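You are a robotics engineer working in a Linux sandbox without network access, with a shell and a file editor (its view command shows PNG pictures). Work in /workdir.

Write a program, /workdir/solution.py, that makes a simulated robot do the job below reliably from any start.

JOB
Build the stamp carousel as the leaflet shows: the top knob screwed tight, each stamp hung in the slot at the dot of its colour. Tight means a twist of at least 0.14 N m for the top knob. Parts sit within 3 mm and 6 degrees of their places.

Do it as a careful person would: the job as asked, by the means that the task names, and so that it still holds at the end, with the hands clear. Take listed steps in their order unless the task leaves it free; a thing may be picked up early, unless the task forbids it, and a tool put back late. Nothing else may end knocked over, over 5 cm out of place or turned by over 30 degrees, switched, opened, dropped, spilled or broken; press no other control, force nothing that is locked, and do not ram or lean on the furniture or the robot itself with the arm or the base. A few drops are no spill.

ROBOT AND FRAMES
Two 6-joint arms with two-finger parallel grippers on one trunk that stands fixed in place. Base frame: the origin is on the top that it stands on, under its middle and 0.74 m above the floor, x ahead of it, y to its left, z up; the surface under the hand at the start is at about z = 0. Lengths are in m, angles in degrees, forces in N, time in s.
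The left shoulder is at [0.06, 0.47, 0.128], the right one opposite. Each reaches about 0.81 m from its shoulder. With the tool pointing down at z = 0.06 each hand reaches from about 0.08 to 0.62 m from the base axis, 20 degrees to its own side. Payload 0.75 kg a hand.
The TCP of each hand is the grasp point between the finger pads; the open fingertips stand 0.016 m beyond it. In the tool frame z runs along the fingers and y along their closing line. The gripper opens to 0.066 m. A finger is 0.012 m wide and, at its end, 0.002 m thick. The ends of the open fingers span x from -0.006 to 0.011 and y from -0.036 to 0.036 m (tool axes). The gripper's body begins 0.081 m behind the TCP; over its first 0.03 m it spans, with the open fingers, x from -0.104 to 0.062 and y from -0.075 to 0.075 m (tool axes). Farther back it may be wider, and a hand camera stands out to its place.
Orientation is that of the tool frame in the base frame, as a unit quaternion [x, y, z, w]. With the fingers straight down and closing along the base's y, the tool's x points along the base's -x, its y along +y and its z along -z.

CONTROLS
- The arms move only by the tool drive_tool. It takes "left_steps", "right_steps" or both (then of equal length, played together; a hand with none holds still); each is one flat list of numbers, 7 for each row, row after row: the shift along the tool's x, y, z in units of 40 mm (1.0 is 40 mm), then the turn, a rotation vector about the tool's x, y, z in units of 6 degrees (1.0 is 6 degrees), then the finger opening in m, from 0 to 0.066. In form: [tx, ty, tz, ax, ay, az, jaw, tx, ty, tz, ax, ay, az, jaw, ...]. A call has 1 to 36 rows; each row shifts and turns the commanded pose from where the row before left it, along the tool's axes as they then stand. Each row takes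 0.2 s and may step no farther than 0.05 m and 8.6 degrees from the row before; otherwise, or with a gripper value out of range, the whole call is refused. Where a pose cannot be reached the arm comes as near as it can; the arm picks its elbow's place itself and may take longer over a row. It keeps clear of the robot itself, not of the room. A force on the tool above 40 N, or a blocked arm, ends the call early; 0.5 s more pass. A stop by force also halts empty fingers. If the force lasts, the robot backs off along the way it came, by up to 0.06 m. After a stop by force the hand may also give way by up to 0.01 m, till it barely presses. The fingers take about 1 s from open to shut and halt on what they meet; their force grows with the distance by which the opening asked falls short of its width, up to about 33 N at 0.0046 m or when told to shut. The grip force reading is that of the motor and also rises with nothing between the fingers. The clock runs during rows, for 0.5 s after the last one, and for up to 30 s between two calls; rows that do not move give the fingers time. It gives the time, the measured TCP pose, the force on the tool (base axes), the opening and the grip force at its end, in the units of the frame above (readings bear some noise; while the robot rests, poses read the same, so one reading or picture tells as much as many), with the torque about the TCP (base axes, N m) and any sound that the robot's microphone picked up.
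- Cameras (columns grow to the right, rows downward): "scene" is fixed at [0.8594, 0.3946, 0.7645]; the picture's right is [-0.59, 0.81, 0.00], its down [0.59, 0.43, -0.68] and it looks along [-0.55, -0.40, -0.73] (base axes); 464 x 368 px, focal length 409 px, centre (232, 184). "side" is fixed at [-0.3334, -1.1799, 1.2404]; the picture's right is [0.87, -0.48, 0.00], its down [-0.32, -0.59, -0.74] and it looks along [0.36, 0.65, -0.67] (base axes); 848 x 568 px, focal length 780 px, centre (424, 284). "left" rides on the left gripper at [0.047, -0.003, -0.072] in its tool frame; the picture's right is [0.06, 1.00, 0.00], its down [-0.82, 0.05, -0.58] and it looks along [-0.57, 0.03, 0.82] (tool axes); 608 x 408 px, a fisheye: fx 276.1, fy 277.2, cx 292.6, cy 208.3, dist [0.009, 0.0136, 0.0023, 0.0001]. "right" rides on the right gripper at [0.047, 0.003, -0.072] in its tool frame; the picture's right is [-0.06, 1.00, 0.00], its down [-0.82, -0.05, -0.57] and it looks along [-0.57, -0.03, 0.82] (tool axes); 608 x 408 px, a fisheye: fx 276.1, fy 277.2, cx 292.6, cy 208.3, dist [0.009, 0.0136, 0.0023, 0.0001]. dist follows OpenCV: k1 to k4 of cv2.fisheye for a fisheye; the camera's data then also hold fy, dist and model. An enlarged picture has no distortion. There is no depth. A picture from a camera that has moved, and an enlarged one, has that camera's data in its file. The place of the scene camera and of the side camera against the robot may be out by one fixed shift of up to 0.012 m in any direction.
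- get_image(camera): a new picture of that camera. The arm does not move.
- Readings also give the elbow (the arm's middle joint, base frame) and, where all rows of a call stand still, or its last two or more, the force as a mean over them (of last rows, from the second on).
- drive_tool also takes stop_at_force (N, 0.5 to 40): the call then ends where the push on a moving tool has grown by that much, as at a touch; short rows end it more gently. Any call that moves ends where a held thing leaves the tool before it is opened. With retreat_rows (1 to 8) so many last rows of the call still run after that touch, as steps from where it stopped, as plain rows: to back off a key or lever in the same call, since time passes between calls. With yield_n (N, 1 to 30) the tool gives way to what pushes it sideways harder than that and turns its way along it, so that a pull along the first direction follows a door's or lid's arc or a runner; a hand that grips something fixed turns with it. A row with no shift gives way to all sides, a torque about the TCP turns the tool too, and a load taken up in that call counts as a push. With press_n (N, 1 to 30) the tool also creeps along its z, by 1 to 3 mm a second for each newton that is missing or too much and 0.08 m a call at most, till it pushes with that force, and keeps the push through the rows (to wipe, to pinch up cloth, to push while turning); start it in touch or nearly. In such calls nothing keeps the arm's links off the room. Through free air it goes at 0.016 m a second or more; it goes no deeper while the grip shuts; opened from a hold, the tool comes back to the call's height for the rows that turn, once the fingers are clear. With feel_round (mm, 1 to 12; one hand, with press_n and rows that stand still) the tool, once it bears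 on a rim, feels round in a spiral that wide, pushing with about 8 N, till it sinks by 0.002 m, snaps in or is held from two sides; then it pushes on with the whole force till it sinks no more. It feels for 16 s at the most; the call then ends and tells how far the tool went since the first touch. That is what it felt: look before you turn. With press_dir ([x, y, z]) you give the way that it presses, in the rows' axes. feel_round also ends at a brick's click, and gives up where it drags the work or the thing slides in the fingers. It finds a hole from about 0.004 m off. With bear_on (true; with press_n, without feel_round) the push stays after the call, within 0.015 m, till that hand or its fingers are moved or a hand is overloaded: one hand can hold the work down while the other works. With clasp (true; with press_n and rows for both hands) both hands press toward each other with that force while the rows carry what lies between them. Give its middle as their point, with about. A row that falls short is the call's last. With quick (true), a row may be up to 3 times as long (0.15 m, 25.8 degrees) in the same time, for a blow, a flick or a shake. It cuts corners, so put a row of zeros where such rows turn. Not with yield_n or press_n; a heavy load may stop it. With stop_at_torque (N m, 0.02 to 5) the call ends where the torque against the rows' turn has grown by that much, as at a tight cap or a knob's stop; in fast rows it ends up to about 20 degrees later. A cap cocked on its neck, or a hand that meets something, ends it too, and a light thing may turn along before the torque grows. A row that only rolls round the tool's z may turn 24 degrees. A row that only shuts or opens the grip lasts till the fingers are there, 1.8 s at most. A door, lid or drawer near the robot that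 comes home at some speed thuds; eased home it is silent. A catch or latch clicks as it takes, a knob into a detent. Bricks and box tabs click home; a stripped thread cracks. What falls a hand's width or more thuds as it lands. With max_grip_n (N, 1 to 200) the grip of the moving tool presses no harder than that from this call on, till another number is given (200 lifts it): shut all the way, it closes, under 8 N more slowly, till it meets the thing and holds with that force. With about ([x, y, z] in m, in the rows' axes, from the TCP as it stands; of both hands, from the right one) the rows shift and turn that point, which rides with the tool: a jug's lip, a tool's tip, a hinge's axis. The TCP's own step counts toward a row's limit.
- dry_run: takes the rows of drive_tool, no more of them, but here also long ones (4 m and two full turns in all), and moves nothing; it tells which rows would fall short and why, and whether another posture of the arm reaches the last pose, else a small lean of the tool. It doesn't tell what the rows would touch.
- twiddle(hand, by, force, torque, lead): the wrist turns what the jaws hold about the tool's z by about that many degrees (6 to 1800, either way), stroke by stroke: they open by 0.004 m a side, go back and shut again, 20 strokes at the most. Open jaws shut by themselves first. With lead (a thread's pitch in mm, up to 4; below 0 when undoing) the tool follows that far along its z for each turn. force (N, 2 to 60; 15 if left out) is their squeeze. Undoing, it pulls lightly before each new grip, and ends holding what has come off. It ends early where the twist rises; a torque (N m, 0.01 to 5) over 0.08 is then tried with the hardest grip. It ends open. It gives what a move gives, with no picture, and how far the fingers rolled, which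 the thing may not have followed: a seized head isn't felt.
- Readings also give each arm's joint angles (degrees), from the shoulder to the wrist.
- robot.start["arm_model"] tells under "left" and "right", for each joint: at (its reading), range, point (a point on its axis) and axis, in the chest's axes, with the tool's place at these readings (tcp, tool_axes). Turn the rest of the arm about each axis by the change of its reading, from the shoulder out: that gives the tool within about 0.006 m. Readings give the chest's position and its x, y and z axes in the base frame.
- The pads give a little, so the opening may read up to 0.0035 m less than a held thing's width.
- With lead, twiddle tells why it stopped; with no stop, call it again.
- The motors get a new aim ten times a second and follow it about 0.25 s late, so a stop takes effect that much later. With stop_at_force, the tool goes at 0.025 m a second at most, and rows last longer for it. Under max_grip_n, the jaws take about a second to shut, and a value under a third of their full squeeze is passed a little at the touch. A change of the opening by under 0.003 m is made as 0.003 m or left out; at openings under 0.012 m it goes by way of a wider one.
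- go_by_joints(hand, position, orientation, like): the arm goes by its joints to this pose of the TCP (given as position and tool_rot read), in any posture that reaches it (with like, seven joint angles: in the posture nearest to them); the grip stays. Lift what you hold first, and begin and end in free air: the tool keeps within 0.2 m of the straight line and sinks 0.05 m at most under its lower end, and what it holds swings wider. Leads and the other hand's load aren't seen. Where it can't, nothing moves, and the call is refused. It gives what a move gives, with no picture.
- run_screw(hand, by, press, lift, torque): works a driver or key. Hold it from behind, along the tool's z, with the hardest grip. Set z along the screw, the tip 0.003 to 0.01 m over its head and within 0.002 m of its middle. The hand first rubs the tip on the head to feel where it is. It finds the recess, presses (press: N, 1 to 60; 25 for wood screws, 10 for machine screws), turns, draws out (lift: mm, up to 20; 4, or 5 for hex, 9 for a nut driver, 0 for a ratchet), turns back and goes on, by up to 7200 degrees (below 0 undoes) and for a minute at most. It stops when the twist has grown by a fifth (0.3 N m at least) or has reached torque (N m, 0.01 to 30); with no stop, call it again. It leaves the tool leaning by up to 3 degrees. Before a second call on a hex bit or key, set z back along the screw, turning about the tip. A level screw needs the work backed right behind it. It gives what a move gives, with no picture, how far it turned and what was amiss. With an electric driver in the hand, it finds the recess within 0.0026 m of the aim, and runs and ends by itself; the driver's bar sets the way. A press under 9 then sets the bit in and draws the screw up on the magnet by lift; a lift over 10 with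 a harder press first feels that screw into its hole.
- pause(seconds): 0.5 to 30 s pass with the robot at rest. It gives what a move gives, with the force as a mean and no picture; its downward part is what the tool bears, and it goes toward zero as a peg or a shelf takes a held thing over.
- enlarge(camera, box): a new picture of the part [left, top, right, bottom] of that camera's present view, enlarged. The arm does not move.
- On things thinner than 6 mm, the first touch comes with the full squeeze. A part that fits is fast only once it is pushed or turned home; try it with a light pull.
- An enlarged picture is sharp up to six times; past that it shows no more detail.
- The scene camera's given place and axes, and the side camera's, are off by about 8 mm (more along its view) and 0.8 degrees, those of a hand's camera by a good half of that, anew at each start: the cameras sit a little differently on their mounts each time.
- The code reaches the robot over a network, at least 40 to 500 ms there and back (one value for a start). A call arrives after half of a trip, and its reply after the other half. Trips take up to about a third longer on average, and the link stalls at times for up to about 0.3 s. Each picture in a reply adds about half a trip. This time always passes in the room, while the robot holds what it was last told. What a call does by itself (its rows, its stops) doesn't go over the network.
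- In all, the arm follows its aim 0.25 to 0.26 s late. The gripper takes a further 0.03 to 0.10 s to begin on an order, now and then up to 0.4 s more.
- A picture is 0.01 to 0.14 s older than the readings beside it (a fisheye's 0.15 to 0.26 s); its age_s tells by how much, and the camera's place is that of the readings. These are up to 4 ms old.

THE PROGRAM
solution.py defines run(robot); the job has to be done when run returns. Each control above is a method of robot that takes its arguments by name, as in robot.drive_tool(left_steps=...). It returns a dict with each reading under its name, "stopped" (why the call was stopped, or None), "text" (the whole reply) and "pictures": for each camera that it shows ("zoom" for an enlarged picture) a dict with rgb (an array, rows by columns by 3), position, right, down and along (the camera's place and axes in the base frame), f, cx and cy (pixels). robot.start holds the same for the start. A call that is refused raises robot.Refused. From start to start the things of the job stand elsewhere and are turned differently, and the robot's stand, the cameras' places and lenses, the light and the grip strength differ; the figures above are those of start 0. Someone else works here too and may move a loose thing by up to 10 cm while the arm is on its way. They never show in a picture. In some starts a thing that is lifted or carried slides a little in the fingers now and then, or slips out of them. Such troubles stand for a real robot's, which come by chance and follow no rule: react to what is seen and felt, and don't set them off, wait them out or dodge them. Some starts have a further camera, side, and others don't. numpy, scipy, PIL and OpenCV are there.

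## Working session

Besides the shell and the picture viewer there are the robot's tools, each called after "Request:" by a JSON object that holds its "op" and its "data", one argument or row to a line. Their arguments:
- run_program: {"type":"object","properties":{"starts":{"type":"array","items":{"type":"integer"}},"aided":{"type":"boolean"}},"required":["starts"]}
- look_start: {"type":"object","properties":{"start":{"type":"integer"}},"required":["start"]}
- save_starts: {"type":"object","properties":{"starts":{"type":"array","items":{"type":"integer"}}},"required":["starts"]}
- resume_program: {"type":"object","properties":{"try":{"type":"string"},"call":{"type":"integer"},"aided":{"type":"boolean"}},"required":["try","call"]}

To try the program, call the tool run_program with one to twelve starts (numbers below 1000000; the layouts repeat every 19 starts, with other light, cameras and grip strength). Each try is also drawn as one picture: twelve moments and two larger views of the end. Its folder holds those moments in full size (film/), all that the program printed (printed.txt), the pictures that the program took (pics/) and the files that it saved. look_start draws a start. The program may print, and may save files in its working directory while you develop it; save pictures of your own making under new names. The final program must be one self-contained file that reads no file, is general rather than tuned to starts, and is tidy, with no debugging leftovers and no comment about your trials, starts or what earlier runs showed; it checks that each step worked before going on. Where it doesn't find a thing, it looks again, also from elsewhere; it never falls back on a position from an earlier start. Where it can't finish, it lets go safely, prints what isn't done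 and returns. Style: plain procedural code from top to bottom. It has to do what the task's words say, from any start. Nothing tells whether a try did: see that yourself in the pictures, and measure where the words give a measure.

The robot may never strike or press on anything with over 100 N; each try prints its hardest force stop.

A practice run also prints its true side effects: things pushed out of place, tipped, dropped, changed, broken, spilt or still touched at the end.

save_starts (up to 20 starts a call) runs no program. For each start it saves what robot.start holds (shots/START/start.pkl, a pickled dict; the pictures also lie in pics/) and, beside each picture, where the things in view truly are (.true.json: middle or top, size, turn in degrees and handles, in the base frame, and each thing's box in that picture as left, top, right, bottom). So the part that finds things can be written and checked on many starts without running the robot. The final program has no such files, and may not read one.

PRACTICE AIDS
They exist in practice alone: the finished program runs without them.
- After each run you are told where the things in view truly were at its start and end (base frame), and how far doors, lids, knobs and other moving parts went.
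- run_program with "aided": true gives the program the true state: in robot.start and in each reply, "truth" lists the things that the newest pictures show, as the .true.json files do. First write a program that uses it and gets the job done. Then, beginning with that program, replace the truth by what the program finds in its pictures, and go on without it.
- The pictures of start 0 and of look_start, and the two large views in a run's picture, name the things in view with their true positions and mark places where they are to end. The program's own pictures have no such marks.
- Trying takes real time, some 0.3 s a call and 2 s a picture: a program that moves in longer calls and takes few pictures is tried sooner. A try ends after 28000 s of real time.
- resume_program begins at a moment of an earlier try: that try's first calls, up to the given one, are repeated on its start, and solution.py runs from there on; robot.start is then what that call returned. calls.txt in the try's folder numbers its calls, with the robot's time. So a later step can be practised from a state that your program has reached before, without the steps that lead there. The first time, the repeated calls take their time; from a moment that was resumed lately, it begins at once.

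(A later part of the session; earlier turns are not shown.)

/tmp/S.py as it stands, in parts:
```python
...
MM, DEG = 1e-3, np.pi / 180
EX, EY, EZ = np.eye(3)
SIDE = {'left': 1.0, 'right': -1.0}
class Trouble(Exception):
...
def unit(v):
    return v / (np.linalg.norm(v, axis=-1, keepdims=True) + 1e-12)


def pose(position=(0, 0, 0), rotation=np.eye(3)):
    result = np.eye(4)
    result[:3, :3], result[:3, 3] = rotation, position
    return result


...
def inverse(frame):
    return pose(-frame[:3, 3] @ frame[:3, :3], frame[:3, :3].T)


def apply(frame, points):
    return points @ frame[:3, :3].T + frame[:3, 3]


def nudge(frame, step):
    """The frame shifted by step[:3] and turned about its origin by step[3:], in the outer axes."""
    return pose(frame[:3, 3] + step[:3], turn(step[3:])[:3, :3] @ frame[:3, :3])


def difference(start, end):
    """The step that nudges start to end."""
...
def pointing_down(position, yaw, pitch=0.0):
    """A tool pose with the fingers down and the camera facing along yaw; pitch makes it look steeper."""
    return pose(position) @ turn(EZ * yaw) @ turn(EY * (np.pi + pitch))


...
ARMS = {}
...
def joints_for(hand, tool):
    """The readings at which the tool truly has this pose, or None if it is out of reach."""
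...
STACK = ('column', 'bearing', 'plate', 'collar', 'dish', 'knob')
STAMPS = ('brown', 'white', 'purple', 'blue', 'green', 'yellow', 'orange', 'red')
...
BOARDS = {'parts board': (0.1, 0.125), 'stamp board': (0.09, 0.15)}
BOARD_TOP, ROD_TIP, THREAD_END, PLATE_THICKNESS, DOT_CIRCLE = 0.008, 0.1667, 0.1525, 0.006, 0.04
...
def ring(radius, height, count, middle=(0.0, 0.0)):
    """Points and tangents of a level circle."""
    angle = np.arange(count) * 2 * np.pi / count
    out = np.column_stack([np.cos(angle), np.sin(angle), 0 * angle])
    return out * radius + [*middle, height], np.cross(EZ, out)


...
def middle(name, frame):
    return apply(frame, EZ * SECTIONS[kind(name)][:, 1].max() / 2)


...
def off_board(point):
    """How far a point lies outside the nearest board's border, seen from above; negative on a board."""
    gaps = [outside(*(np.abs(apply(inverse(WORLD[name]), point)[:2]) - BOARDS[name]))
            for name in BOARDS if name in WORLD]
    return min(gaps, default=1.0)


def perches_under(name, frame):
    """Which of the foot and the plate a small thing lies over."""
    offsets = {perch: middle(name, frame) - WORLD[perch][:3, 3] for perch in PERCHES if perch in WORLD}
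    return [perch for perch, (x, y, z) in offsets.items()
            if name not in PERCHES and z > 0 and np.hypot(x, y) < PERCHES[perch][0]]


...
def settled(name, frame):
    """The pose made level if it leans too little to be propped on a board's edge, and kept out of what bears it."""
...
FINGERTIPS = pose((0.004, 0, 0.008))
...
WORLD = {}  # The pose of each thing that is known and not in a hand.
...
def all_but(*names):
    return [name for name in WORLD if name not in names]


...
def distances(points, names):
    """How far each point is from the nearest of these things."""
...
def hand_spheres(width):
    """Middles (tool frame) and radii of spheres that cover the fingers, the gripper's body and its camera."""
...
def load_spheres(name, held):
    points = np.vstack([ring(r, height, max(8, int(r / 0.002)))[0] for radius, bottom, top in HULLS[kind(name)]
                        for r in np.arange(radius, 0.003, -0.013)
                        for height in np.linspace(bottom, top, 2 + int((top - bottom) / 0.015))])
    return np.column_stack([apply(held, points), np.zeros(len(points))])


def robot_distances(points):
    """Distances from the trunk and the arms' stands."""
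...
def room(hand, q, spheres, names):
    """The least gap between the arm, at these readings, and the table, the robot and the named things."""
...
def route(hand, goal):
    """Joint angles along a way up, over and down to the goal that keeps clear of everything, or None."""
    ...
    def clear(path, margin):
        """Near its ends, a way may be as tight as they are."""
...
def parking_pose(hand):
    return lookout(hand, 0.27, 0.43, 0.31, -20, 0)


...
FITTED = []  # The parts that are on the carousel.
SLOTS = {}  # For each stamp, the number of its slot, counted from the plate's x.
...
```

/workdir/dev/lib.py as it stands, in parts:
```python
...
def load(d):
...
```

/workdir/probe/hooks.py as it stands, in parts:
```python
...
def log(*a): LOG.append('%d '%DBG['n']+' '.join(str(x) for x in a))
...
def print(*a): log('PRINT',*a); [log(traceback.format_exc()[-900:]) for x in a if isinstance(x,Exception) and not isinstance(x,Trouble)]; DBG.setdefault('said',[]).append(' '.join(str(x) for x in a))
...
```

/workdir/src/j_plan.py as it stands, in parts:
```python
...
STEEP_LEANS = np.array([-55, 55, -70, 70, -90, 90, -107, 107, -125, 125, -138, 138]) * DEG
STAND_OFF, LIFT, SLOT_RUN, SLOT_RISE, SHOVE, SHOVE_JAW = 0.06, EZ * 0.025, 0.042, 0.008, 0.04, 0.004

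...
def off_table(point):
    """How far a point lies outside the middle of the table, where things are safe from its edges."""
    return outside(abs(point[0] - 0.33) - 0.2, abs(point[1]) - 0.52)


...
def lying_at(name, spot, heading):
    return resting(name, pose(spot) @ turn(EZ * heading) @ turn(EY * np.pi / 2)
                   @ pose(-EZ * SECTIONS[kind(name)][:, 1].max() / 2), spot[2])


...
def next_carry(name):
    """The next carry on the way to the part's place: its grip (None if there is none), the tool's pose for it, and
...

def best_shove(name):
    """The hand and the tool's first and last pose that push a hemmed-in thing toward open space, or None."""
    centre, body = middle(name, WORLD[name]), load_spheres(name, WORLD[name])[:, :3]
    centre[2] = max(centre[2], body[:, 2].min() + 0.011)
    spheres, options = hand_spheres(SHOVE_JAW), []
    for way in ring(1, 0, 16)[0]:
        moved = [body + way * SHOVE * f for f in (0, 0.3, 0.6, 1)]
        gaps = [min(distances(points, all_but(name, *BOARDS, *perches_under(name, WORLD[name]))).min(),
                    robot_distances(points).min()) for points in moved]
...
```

```bash
cd /workdir && cat > e.py <<'E'
from dev.ed import *
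cut('j_plan.py','def best_shove(name):',None,'''def ways_out(name):
    """Level shifts that give a thing more space without running it into another or toward an edge, the best first."""
    centre, body = middle(name, WORLD[name]), load_spheres(name, WORLD[name])[:, :3]
    others = all_but(name, *BOARDS)

    def gap(points):
        return min(distances(points, others).min(), robot_distances(points).min())

    def space(shift):
        return gap(centre + shift + np.outer([0.03, 0.08], EZ))

    shifts = [shift for length in (0.04, 0.07) for shift in ring(length, 0, 24)[0]
              if space(shift) > space(0) + 0.005 and off_table(centre + shift) <= max(off_table(centre), 0)
              and all(gap(body + shift * f) > min(gap(body), 0) - 2 * MM for f in (0.2, 0.4, 0.7, 1))]
    return sorted(shifts, key=space, reverse=True)


def best_shove(name):
    """The hand and the tool's first and last pose that push a hemmed-in thing toward open space, or None."""
    spheres, centre = hand_spheres(SHOVE_JAW), middle(name, WORLD[name])

    def free(hand, tool, names, backs=(0, 0.2, 0.5, 1)):
        qs = (joints_for(hand, tool @ pose(-EZ * STAND_OFF * f)) for f in backs)
        return all(q is not None and room(hand, q, spheres, names) > MM for q in qs)

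    for shift, rise, pitch, yaw in product(ways_out(name), (0, 0.006), np.array([0, -25, 25, -38, -48]) * DEG,
                                           np.arange(0, 360, 20) * DEG):
        start = pointing_down(centre + EZ * rise, yaw, pitch) @ inverse(FINGERTIPS)
        while distances(apply(start, spheres[:, :3]), [name]).min() < 0.005:
            start = pose(-unit(shift) * 0.003) @ start
        end = pose(shift + unit(shift) * 0.006) @ start
        for hand in SIDE:
            between = (nudge(start, difference(start, end) * f) for f in (0.2, 0.4, 0.6, 0.8))
            if free(hand, start, WORLD) and free(hand, end, all_but(name)) and \\
                    all(free(hand, tool, all_but(name), [0]) for tool in between):
                return hand, start, end
    return None


''')
sub('j_plan.py','SLOT_RISE, SHOVE, SHOVE_JAW = 0.06, EZ * 0.025, 0.042, 0.008, 0.04, 0.004','SLOT_RISE, SHOVE_JAW = 0.06, EZ * 0.025, 0.042, 0.008, 0.004')
E
python e.py; cat > t85.py <<'E'
from dev.lib import *
st=pickle.load(open(f'runs/{sys.argv[1]}/states.pkl','rb'))
rng=np.random.default_rng(1); ks=sorted(st); out=[]
for i in range(int(sys.argv[2])):
    j=rng.integers(3,13); name=(STACK+STAMPS)[j]; a,w,f,s=st[ks[j]]; ARMS.update({h:dict(x) for h,x in a.items()}); WORLD.clear(); WORLD.update(w); FITTED[:]=f; SLOTS.update(s)
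    for h in SIDE: ARMS[h]['q']=joints_for(h,parking_pose(h))
    src=WORLD.pop(name)[:3,3]
    while True:
        an=rng.uniform(-180,0)*DEG; p=WORLD['foot'][:3,3]+rng.uniform(.07,.12)*np.array([np.cos(an),np.sin(an),0]); p[2]=BOARD_TOP*(off_board(p)<0)
        fr=settled(name,lying_at(name,p,rng.uniform(0,7)) if rng.random()<(.9 if name in STAMPS+('column',) else .4) else pose(p))
        b=load_spheres(name,fr)[:,:3]
        if min(distances(b,all_but(*BOARDS)).min(),robot_distances(b).min())>0 and fr[2,3]<.03 and not 'foot' in perches_under(name,fr): break
    WORLD[name]=fr; t=time.time(); log=[]
    for k in range(4):
        if next_carry(name)[0] is not None: log.append('ok'); break
        r=best_shove(name)
        if r is None: log.append('STUCK'); break
        ARMS[r[0]].update(jaw=.004,width=.004)
        d=(r[2]-r[1])[:3,3]; d-=unit(d)*.006; log.append('%s%.0f/%.0f'%(r[0][0],np.arctan2(d[1],d[0])/DEG,np.linalg.norm(d)/MM)+('' if route(r[0],r[1]@pose(-EZ*STAND_OFF)) else 'NOROUTE')); WORLD[name]=settled(name,pose(d)@WORLD[name])
    print(name,(middle(name,fr)/MM).round(),fr[:3,2],'R%.0f'%(np.linalg.norm((middle(name,fr)-WORLD['foot'][:3,3])[:2])/MM),log,round(time.time()-t),flush=True)
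E
(timeout 560 python t85.py 041_start228 22 > /tmp/k1.txt 2>&1 & sleep 3; timeout 560 python t85.py 041_start229 22 > /tmp/k2.txt 2>&1; wait; cat /tmp/k1.txt; echo; cat /tmp/k2.txt)
```

```text
white [312. -55.  32.] [0. 0. 1.] R77 ['r45/70', 'ok'] 17
purple [ 184. -119.   14.] [-0.96  0.27 -0.07] R91 ['r-120/70', 'ok'] 15
blue [128. -53.  14.] [-0.67  0.74 -0.07] R108 ['STUCK'] 13
purple [302. -96.  14.] [ 0.59  0.8  -0.07] R85 ['r-120/70', 'ok'] 27
brown [168. -91.  14.] [-0.38  0.92 -0.07] R83 ['r150/40', 'ok'] 28
white [ 230. -162.   32.] [0. 0. 1.] R119 ['ok'] 1
collar [ 246. -125.   10.] [0.87 0.48 0.  ] R84 ['r-150/70', 'ok'] 16
green [ 276. -152.   14.] [-0.85 -0.53 -0.07] R116 ['ok'] 11
yellow [135. -63.  14.] [-0.53 -0.84 -0.07] R102 ['ok'] 4
white [ 159. -124.   14.] [-0.9  -0.42 -0.07] R112 ['ok'] 4
orange [136. -93.  14.] [ 0.71 -0.7  -0.07] R111 ['ok'] 11
green [ 145. -105.   14.] [ 0.84  0.54 -0.07] R110 ['ok'] 11
knob [338. -91.  11.] [0. 0. 1.] R114 ['ok'] 4
yellow [309. -85.  14.] [-0.23 -0.97 -0.07] R84 ['r30/70', 'ok'] 18
yellow [ 212. -140.   14.] [ 0.   -1.   -0.07] R99 ['ok'] 4
yellow [343. -71.  14.] [-0.09 -0.99 -0.07] R111 ['ok'] 3
knob [295. -97.  11.] [0. 0. 1.] R81 ['ok'] 4
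knob [126. -65.  15.] [-0.87  0.49  0.  ] R111 ['STUCK'] 11
green [ 197. -142.   14.] [-0.99  0.12 -0.07] R106 ['ok'] 4
brown [328. -83.  14.] [-0.73  0.68 -0.07] R102 ['ok'] 11
orange [ 137. -112.   14.] [-0.22  0.97 -0.07] R120 ['ok'] 11
purple [154. -62.  14.] [ 0.17 -0.98 -0.07] R83 ['r120/40', 'STUCK'] 27

white [296. -28.  32.] [0. 0. 1.] R77 ['STUCK'] 21
purple [168. -91.  14.] [-0.96  0.27 -0.07] R91 ['STUCK'] 13
blue [111. -25.  14.] [-0.67  0.74 -0.07] R108 ['STUCK'] 10
purple [286. -68.  14.] [ 0.59  0.8  -0.07] R85 ['STUCK'] 20
brown [153. -65.  14.] [-0.38  0.92 -0.07] R83 ['STUCK'] 13
white [282. -90.  14.] [ 0.43  0.9  -0.07] R97 ['STUCK'] 20
brown [210. -88.  14.] [ 0.95 -0.31 -0.07] R73 ['r-30/40', 'STUCK'] 29
orange [243. -93.  14.] [-0.91 -0.41 -0.07] R83 ['STUCK'] 27
blue [281. -65.  14.] [ 0.23  0.97 -0.07] R80 ['STUCK'] 22
purple [110. -44.  14.] [ 0.99 -0.15 -0.07] R113 ['STUCK'] 9
brown [293. -57.  14.] [-0.23 -0.97 -0.07] R84 ['STUCK'] 21
white [316. -84.  14.] [-0.97 -0.23 -0.07] R118 ['ok'] 8
brown [327. -43.  14.] [-0.09 -0.99 -0.07] R111 ['STUCK'] 14
yellow [143. -90.  14.] [ 0.89 -0.45 -0.07] R108 ['ok'] 10
brown [312. -56.  14.] [-0.73  0.68 -0.07] R102 ['r-90/70', 'ok'] 18
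collar [234. -98.  10.] [0. 0. 1.] R80 ['STUCK'] 15
collar [172. -72.  10.] [ 0.59 -0.81  0.  ] R74 ['r-60/40', 'r-15/40', 'STUCK'] 36
knob [268. -79.  15.] [-0.98  0.19  0.  ] R76 ['STUCK'] 15
white [152. -66.  14.] [-0.58  0.81 -0.07] R84 ['STUCK'] 11
blue [291. -84.  32.] [0. 0. 1.] R100 ['ok'] 3
orange [132. -53.  14.] [-0.47  0.88 -0.07] R95 ['STUCK'] 12
blue [291. -79.  14.] [ 0.89  0.45 -0.07] R96 ['r-105/70', 'ok'] 19
```

```bash
cd /workdir && ls && wc -l src/*.py
```

```text
dev
e.py
kin.py
mem.py
mk.py
mont.py
pics
probe
runs
shots
solution.py
src
start0
t0.py
t0.txt
t1.py
t10.py
t11.py
t12.py
t2.py
t20.py
t21.py
t22.py
t23.py
t24.py
t25.py
t26.py
t27.py
t28.py
t3.py
t30.py
t31.py
t32.py
t33.py
t34.py
t35.py
t36.py
t37.py
t38.py
t4.py
t40.py
t41.py
t42.py
t43.py
t44.py
t45.py
t46.py
t5.py
t50.py
t51.py
t52.py
t53.py
t54.py
t55.py
t56.py
t57.py
t58.py
t59.py
t6.py
t60.py
t61.py
t62.py
t63.py
t64.py
t65.py
t66.py
t67.py
t68.py
t69.py
t7.py
t70.py
t71.py
t72.py
t73.py
t74.py
t75.py
t76.py
t77.py
t8.py
t80.py
t81.py
t82.py
t83.py
t84.py
t85.py
t86.py
t87.py
t9.py
worlds.pkl
    60 src/a_base.py
   174 src/b_arm.py
   173 src/c_shapes.py
   246 src/d_vision.py
   271 src/e_find.py
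   114 src/f_calib.py
   186 src/g_room.py
   102 src/h_survey.py
   134 src/i_carousel.py
   233 src/j_plan.py
   192 src/k_handle.py
   316 src/l_steps.py
   115 src/m_run.py
  2316 total
```

```bash
cd /workdir && cat kin.py && cat probe/hooks.py && cat mk.py
```

```text
"""kin.py layouts seed [v]: runs the job on a fake robot with stubbed vision"""
import os; os.environ['OMP_NUM_THREADS']='1'; os.environ['OPENBLAS_NUM_THREADS']='1'
from dev.lib import *
import S,traceback
V=len(sys.argv)>3
class Fake:
    class Refused(Exception): pass
    def __init__(s): s.t=0; s.n=0
    def reply(s,h,q,stopped=None):
        a=ARMS[h]; T=links(h,q)[2]; s.n+=1
        w=a['jaw'] if a['jaw'] else 2*GRIPS[a['part']][1]-.0025
        return {'stopped':stopped,h+'_position':T[:3,3],h+'_tool_rot':Rotation.from_matrix(T[:3,:3]).as_quat(),h+'_joint angles':np.insert(q/DEG,2,0),h+'_gripper_width':w,h+'_torque':[0,0,.3],h+'_wrist_force':[0,0,0]}
    def drive_tool(s,left_steps=None,right_steps=None,**o):
        h='left' if left_steps else 'right'; rows=np.reshape(left_steps or right_steps,(-1,7)); assert len(rows)<=36; s.t+=.2*len(rows)+.7
        for r in rows:
            assert np.linalg.norm(r[:3])*.04<=.05 and (np.linalg.norm(r[3:6])*6<=8.6 or not r[:5].any() and abs(r[5])<=4),r
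            s.aim[h]=s.aim[h]@nudge(np.eye(4),np.r_[r[:3]*.04,r[3:6]*6*DEG])
        stop=None
        if 'stop_at_torque' in o:
            WORLD['knob'][2,3]-=.001
            if WORLD['knob'][2,3]<.1555: stop='torque'
        return s.land(h,stop)
    def land(s,h,stop=None):
        o=ideal_joints(h,s.aim[h]); q=o+sag(h,o)-ARMS[h]['bias']; q=np.clip(s.q[h],q-FRICTION_LAG,q+FRICTION_LAG)+rng.normal(size=6)*.05*DEG; s.q[h]=q
        return s.reply(h,q,stop)
    def go_by_joints(s,hand,position,orientation,like): s.aim[hand]=pose(position,Rotation.from_quat(orientation).as_matrix()); return s.land(hand)
said=[]; S.ATTEMPTS=2
def wrap(n,f):
    o=getattr(S,n)
    def g(*a,**k): r=o(*a,**k); f(r,*a); return r
    setattr(S,n,g)
def jig(f,t,r): return nudge(f,np.r_[rng.normal(size=3)*t*MM,rng.normal(size=3)*r*DEG])
S.look=lambda robot,hand: dict(hand=hand,camera=tool_now(hand)); S.look_closely=lambda robot,hand,*a: dict(hand=hand,camera=tool_now(hand))
S.without=lambda v,n,o=S.without: o(v,n) if 'clear' in v else v; S.fit=lambda name,g,*a: jig(g,.15,.1); S.edge_support=lambda *a:(.9,1); S.quality=lambda *a:.9; S.evidence=lambda *a:1
S.fit_plate=lambda g,v: g; S.refine=lambda n,g,*a:(.9,jig(g,.15,0)); S.seen_on_carousel=lambda n,v: place_of(n)@turn(EZ*rng.uniform(0,7)*(n=='plate')); S.review=lambda v,n: n in WORLD; S.recognised=lambda *a: True
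S.print=lambda *a: said.append('!'+' '.join(traceback.format_exc()[-400:] if isinstance(x,Exception) and not isinstance(x,Trouble) else str(x) for x in a).replace('Trying again: ',''))
def carry(r,name):
    (h,part,lean),tool,rest=r
    said.append(f"{name}:{h[0]}{lean/DEG:.0f}"+'N'*(part=='neck')+('' if rest is None else '>%s%d,%d'%('U' if rest[2,2]>.5 else 'L',rest[0,3]*100,rest[1,3]*100)))
wrap('next_carry',carry)
def grabbed(r,robot,name,grip,tool): a=ARMS[grip[0]]; a['held']=nudge(a['held'],np.r_[rng.normal(size=3)*[.7,0,.7]*MM,0,rng.normal()*.3*DEG,0])
wrap('grasp',grabbed)
def tight(r,*a): WORLD['plate']=WORLD['plate']@turn(-EZ*rng.uniform(0,40)*DEG)
wrap('tighten',tight)
def why(robot,hand,goal):
    p=route(hand,goal)
    if p is None:
        q=joints_for(hand,goal); sp=carried_spheres(hand)
        said.append('!goal %s q%s %s start %s'%((goal[:3,3]/MM).round(),None if q is None else (q/DEG).round(),None if q is None else {n:round(float(g)/MM,1) for n in ['']+list(WORLD) for g in [room(hand,q,sp,[n] if n else [])] if g<.009 and (not n or g<room(hand,q,sp,[]))},(ARMS[hand]['q']/DEG).round()))
        pickle.dump((ARMS,WORLD,FITTED,SLOTS,hand,goal),open('/tmp/fail.pkl','wb'))
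    run_path(robot,hand,p,True)
S.travel=why
wrap('enter_slot',lambda r,robot,h,slot: V and said.append('@%.0f'%(np.arctan2(*place_of(slot)[1::-1,0])/DEG)))
wrap('turn_plate',lambda r,robot,h,a: V and said.append('%+.0f'%(a/DEG)))
REAL=list(pickle.load(open('runs/037_start195/states.pkl','rb')).values())[0][0]
W=pickle.load(open('worlds.pkl','rb'))
W[4]=list(pickle.load(open('runs/037_start194/states.pkl','rb')).values())[0][1]
def setup(k,seed):
    global rng
    rng=np.random.default_rng([k,seed]); WORLD.clear(); WORLD.update({n:settled(n,f) if n in STACK+STAMPS else f.copy() for n,f in W[k].items()}); FITTED.clear(); said.clear(); SLOTS.update({n:(-j+3)%8 for j,n in enumerate(STAMPS)})
    r=Fake(); r.aim={}; r.q={}
    for h in SIDE:
        ARMS[h]=dict(errors=rng.normal(size=12)*ARM_SPREAD[:12]*.8,bias=np.zeros(6),jaw=OPEN,load=None,way_out=None,busy=False,width=OPEN,mount=REAL[h]['mount'],lens=REAL[h]['lens'])
        q=joints_for(h,lookout(h,.27,.43,.31,-20,0)); ARMS[h]['q']=r.q[h]=q; synchronise(r,h)
    return r
if __name__=='__main__':
  for k in (sorted(W) if sys.argv[1]=='all' else sorted(W)[int(sys.argv[1][1])::2] if sys.argv[1][0]=='h' else map(int,sys.argv[1].split(','))):
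    for seed in map(int,sys.argv[2].split(',')):
        r=setup(k,seed); t0=time.time(); S.raise_hands=S.survey=lambda robot: None
        try: S.run(r)
        except Exception: said.append('!'+traceback.format_exc()[-500:])
        out=[s for s in said if V or s[0]=='!' or '>' in s]; out=[s for i,s in enumerate(out) if V or s not in out[:i]]
        print(k,seed,'t=%d calls=%d cpu=%d'%(r.t,r.n,time.time()-t0),WORLD['foot'][:2,3]*100,' '.join(out)[:900],flush=True)


import pickle, time, traceback
DBG=dict(views=[],n=0,truth=None,verbose=True,states={})
_mv=make_view
def make_view(hand,picture):
    v=_mv(hand,picture); a=ARMS[hand]; DBG['view']=v
    DBG['views'].append(dict(hand=hand,pic=dict(picture,rgb=cv2.imencode('.jpg',picture['rgb'],[cv2.IMWRITE_JPEG_QUALITY,96,cv2.IMWRITE_JPEG_SAMPLING_FACTOR,cv2.IMWRITE_JPEG_SAMPLING_FACTOR_444])[1]),arm={k:(x.copy() if hasattr(x,'copy') else x) for k,x in a.items()},arms={h:dict(b) for h,b in ARMS.items()},world=dict(WORLD),fitted=list(FITTED),slots=dict(SLOTS),call=DBG['n'],truth=DBG['truth']))
    return v
class Spy:
    def __init__(s,r): s.r=r; s.start=r.start; s.Refused=r.Refused
    def __getattr__(s,k):
        def f(**kw):
            DBG['n']+=1; out=getattr(s.r,k)(**kw)
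            if 'left_position' in out: DBG['last']=out
            if out.get('truth'): DBG['truth']=out['truth']
            if out.get('stopped'): log('STOPPED',k,out['stopped'][:150])
            if 'feel_round' in kw or k in('twiddle','go_by_joints') and DBG.get('job'):
                log(k,'t=%.0f'%out['clock'],[l for l in out['text'].split('\n') if not l.startswith(('left_','right_','chest','clock','stopped')) and 'joints allow' not in l],force(kw.get('hand') or ('left' if 'left_steps' in kw else 'right')))
            for l in out['text'].split('\n'):
                head=''.join(c for c in l[:24] if c.isalpha())[:14]
                if any(w in l.lower() for w in ('sound','heard','thud','crack','click','microphone')): log('SOUND',l[:120])
                elif (head not in SEEN or 'out of reach' in l) and not l.startswith(('left_','right_','chest','clock')): SEEN.add(head); log('TEXT',l[:120])
            return out
        return f
LOG=[]; T0=time.time(); SEEN=set()
def log(*a): LOG.append('%d '%DBG['n']+' '.join(str(x) for x in a))
def mark(tag):
    import copy; DBG['states'][DBG['n']]=copy.deepcopy((ARMS,WORLD,FITTED,SLOTS)); log('=====',tag,'t=%.0f'%DBG.get('last',{}).get('clock',0),'cpu=%.0f wall=%.0f'%(time.process_time(),time.time()-T0))
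def dump():
    [pickle.dump(DBG['views'][k:k+100],open('views%d.pkl'%(k//100),'wb')) for k in range(0,len(DBG['views']),100)]; pickle.dump(DBG['states'],open('states.pkl','wb')); open('log.txt','w').write('\n'.join(LOG)+'\n')
def fmt(v,n=1): return '['+' '.join(f'{x:.{n}f}' for x in v)+']'
def d6(d): return fmt(d[:3]/MM)+fmt(d[3:]/DEG)
def tru(word): return [(t['centre'],t['tilt'],t['yaw']) for t in DBG['truth'] or [] if word in t['name']]
def force(h): r=DBG['last']; return fmt(r[h+'_wrist_force'],0)+f" w{r[h+'_gripper_width']*1e3:.1f} g{r[h+'_finger_force']:.0f}"
def wrap(fname,after=None,before=None):
    orig=globals()[fname]
    def f(*a,**k):
        pre=before(*a,**k) if before else None
        out=orig(*a,**k)
        if after: after(out,pre,*a,**k)
        return out
    globals()[fname]=f
wrap('slide',lambda out,pre,robot,h,goal,*a,**k: log('  slide',h[0],fmt(goal[:3,3]/MM,0),'short',d6(out),force(h)))
wrap('measure_load',lambda out,pre,robot,h: log('  load',ARMS[h]['load'],d6(np.r_[ARMS[h]['held'][:3,3]-pre[:3,3],difference(pre,ARMS[h]['held'])[3:]]),out,'sup %.2f'%edge_support(dict(DBG['view'],camera=ARMS[h]['mount']),ARMS[h]['load'],ARMS[h]['held'])[0]),lambda robot,h: ARMS[h]['held'])
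wrap('edge_support',lambda out,*a,**k: DBG.update(sup=out[0]))
wrap('refine',lambda out,pre,name,guess,views: len(views)==1 and DBG.get('job') and log('  refine',name,'q %.2f'%out[0],fmt((middle(name,out[1])-middle(name,guess))/MM) if kind(name) in SECTIONS else '',fmt(np.cross(guess[:3,2],out[1][:3,2])/DEG)))
wrap('locate_carousel',lambda out,pre,*a: log('  carousel',None if out is None else fmt((out[:3,3]-pre[:3,3])/MM)+' tilt'+fmt(out[:2,2]/DEG)+' yaw %.1f'%(difference(pre,out)[5]/DEG),'sup %.2f'%DBG['sup']),lambda *a: WORLD[base_part()])
wrap('find_rod',lambda out,pre,*a: log('  rod',fmt(out/MM),'moved',fmt((out-pre[:3,3]-EZ*ROD_TIP)/MM),'sup %.2f'%DBG['sup']),lambda *a: WORLD['foot'])
wrap('next_carry',lambda out,pre,name: log(' carry',name,out[0][:2],'lean %.0f'%(out[0][2]/DEG),'from',fmt(middle(name,WORLD[name])/MM,0),fmt(WORLD[name][:3,2],2),'rest',None if out[2] is None else fmt(middle(name,out[2])/MM,0)+fmt(out[2][:3,2],2)))
wrap('survey',lambda out,*a: (DBG.update(job=True),log('survey missing',[n for n in SEARCH_ORDER if n not in WORLD],[int(v) for v in SLOTS.values()])))
def restore(blob,n):
    import base64
    a,w,f,s=pickle.loads(base64.b64decode(blob)); ARMS.update(a); [b.setdefault('support',1) for b in a.values()]; WORLD.update(w); FITTED.extend(f); SLOTS.update(s); DBG.update(n=n,job=True)
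wrap('set_jaw',lambda out,pre,robot,h,o,**k: log('  jaw %.0f'%(o/MM),force(h)))
wrap('roll',lambda out,pre,robot,h,angle,*a,**k: log('  roll %.0f'%(angle/DEG),'q6 %.0f'%(ARMS[h]['q'][5]/DEG),'tz %.2f'%out[h+'_torque'][2],force(h)))
wrap('find_knob',lambda out,pre,*a: log('  knob',fmt(WORLD['knob'][:3,3]/MM),'sup %.2f'%DBG['sup'],tru('knob'),tru('foot')))
def finish(e=None):
    if e is not None: log(repr(e) if isinstance(e,Trouble) else traceback.format_exc()[-900:]); _print(repr(e))
    mark('end'); dump(); _print(' | '.join(DBG.get('said',[]))[:600])
_print=print
def print(*a): log('PRINT',*a); [log(traceback.format_exc()[-900:]) for x in a if isinstance(x,Exception) and not isinstance(x,Trouble)]; DBG.setdefault('said',[]).append(' '.join(str(x) for x in a))
wrap('carry_out',lambda *a: None,lambda robot,name: mark(name))
wrap('note_part',lambda out,pre,name,views: log('  noted',name,name in FITTED,DBG.get('miss'),'sup %.2f'%DBG['sup']))
wrap('seen_on_carousel',lambda out,pre,name,views: DBG.update(miss=None if out is None else fmt((apply(out,EZ*HEAD_UNDERSIDE*(name in STAMPS))-apply(place_of(name),EZ*HEAD_UNDERSIDE*(name in STAMPS)))@place_of(name)[:3,:3]/MM)))
wrap('review',lambda out,pre,*a: log('  review',out,'missing',[n for n in SEARCH_ORDER if n not in WORLD]))
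wrap('next_turn',lambda out,pre,h,name,held,*a: a or log(' turn',name,out[1],'@%.0f'%(np.arctan2(*place_of(out[1])[1::-1,0])/DEG),'%+.0f'%(out[2]/DEG)))
wrap('look_in_slot',lambda out,pre,robot,h,slot: log('  in slot',fmt((inverse(place_of(slot))@frame_of(ARMS[h]['load'])@pose(EZ*HEAD_UNDERSIDE))[:3,3]/MM-[0,0,44]),'slip',fmt((ARMS[h]['held']-pre)[:3,3]/MM)),lambda robot,h,slot: ARMS[h]['held'])
_travel=travel
def travel(robot,hand,goal):
    p=route(hand,goal)
    if p is None: log('NOROUTE',fmt(goal[:3,3]/MM,0)); pickle.dump((ARMS,WORLD,FITTED,SLOTS,hand,goal),open('fail%d.pkl'%DBG['n'],'wb'))
    run_path(robot,hand,p,True)
"""mk.py probe [run_dir call]: builds solution.py from src + hooks + probe, with the saved state for a resume"""
import sys,glob,pickle,base64
s=''.join(open(f).read() for f in sorted(glob.glob('src/*.py')))+open('probe/hooks.py').read()
blob=None
if len(sys.argv)>2:
    st=pickle.load(open(f'runs/{sys.argv[2]}/states.pkl','rb')); n=int(sys.argv[3])
    if n in st: state=st[n]
    else:
        r=[v for v in (v for f in glob.glob(f'runs/{sys.argv[2]}/views*.pkl') for v in pickle.load(open(f,'rb'))) if v['call']==n][0]
        arms=dict(st[max(k for k in st if k<=n)][0]); arms.update(r.get('arms',{})); arms[r['hand']]=r['arm']; state=arms,r['world'],r['fitted'],r['slots']
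    blob=(base64.b64encode(pickle.dumps(state)).decode(),n)
s+=f'RESUME={blob!r}\n'+open(f'probe/{sys.argv[1]}.py').read()
open('solution.py','w').write(s); compile(s,'solution.py','exec')
```

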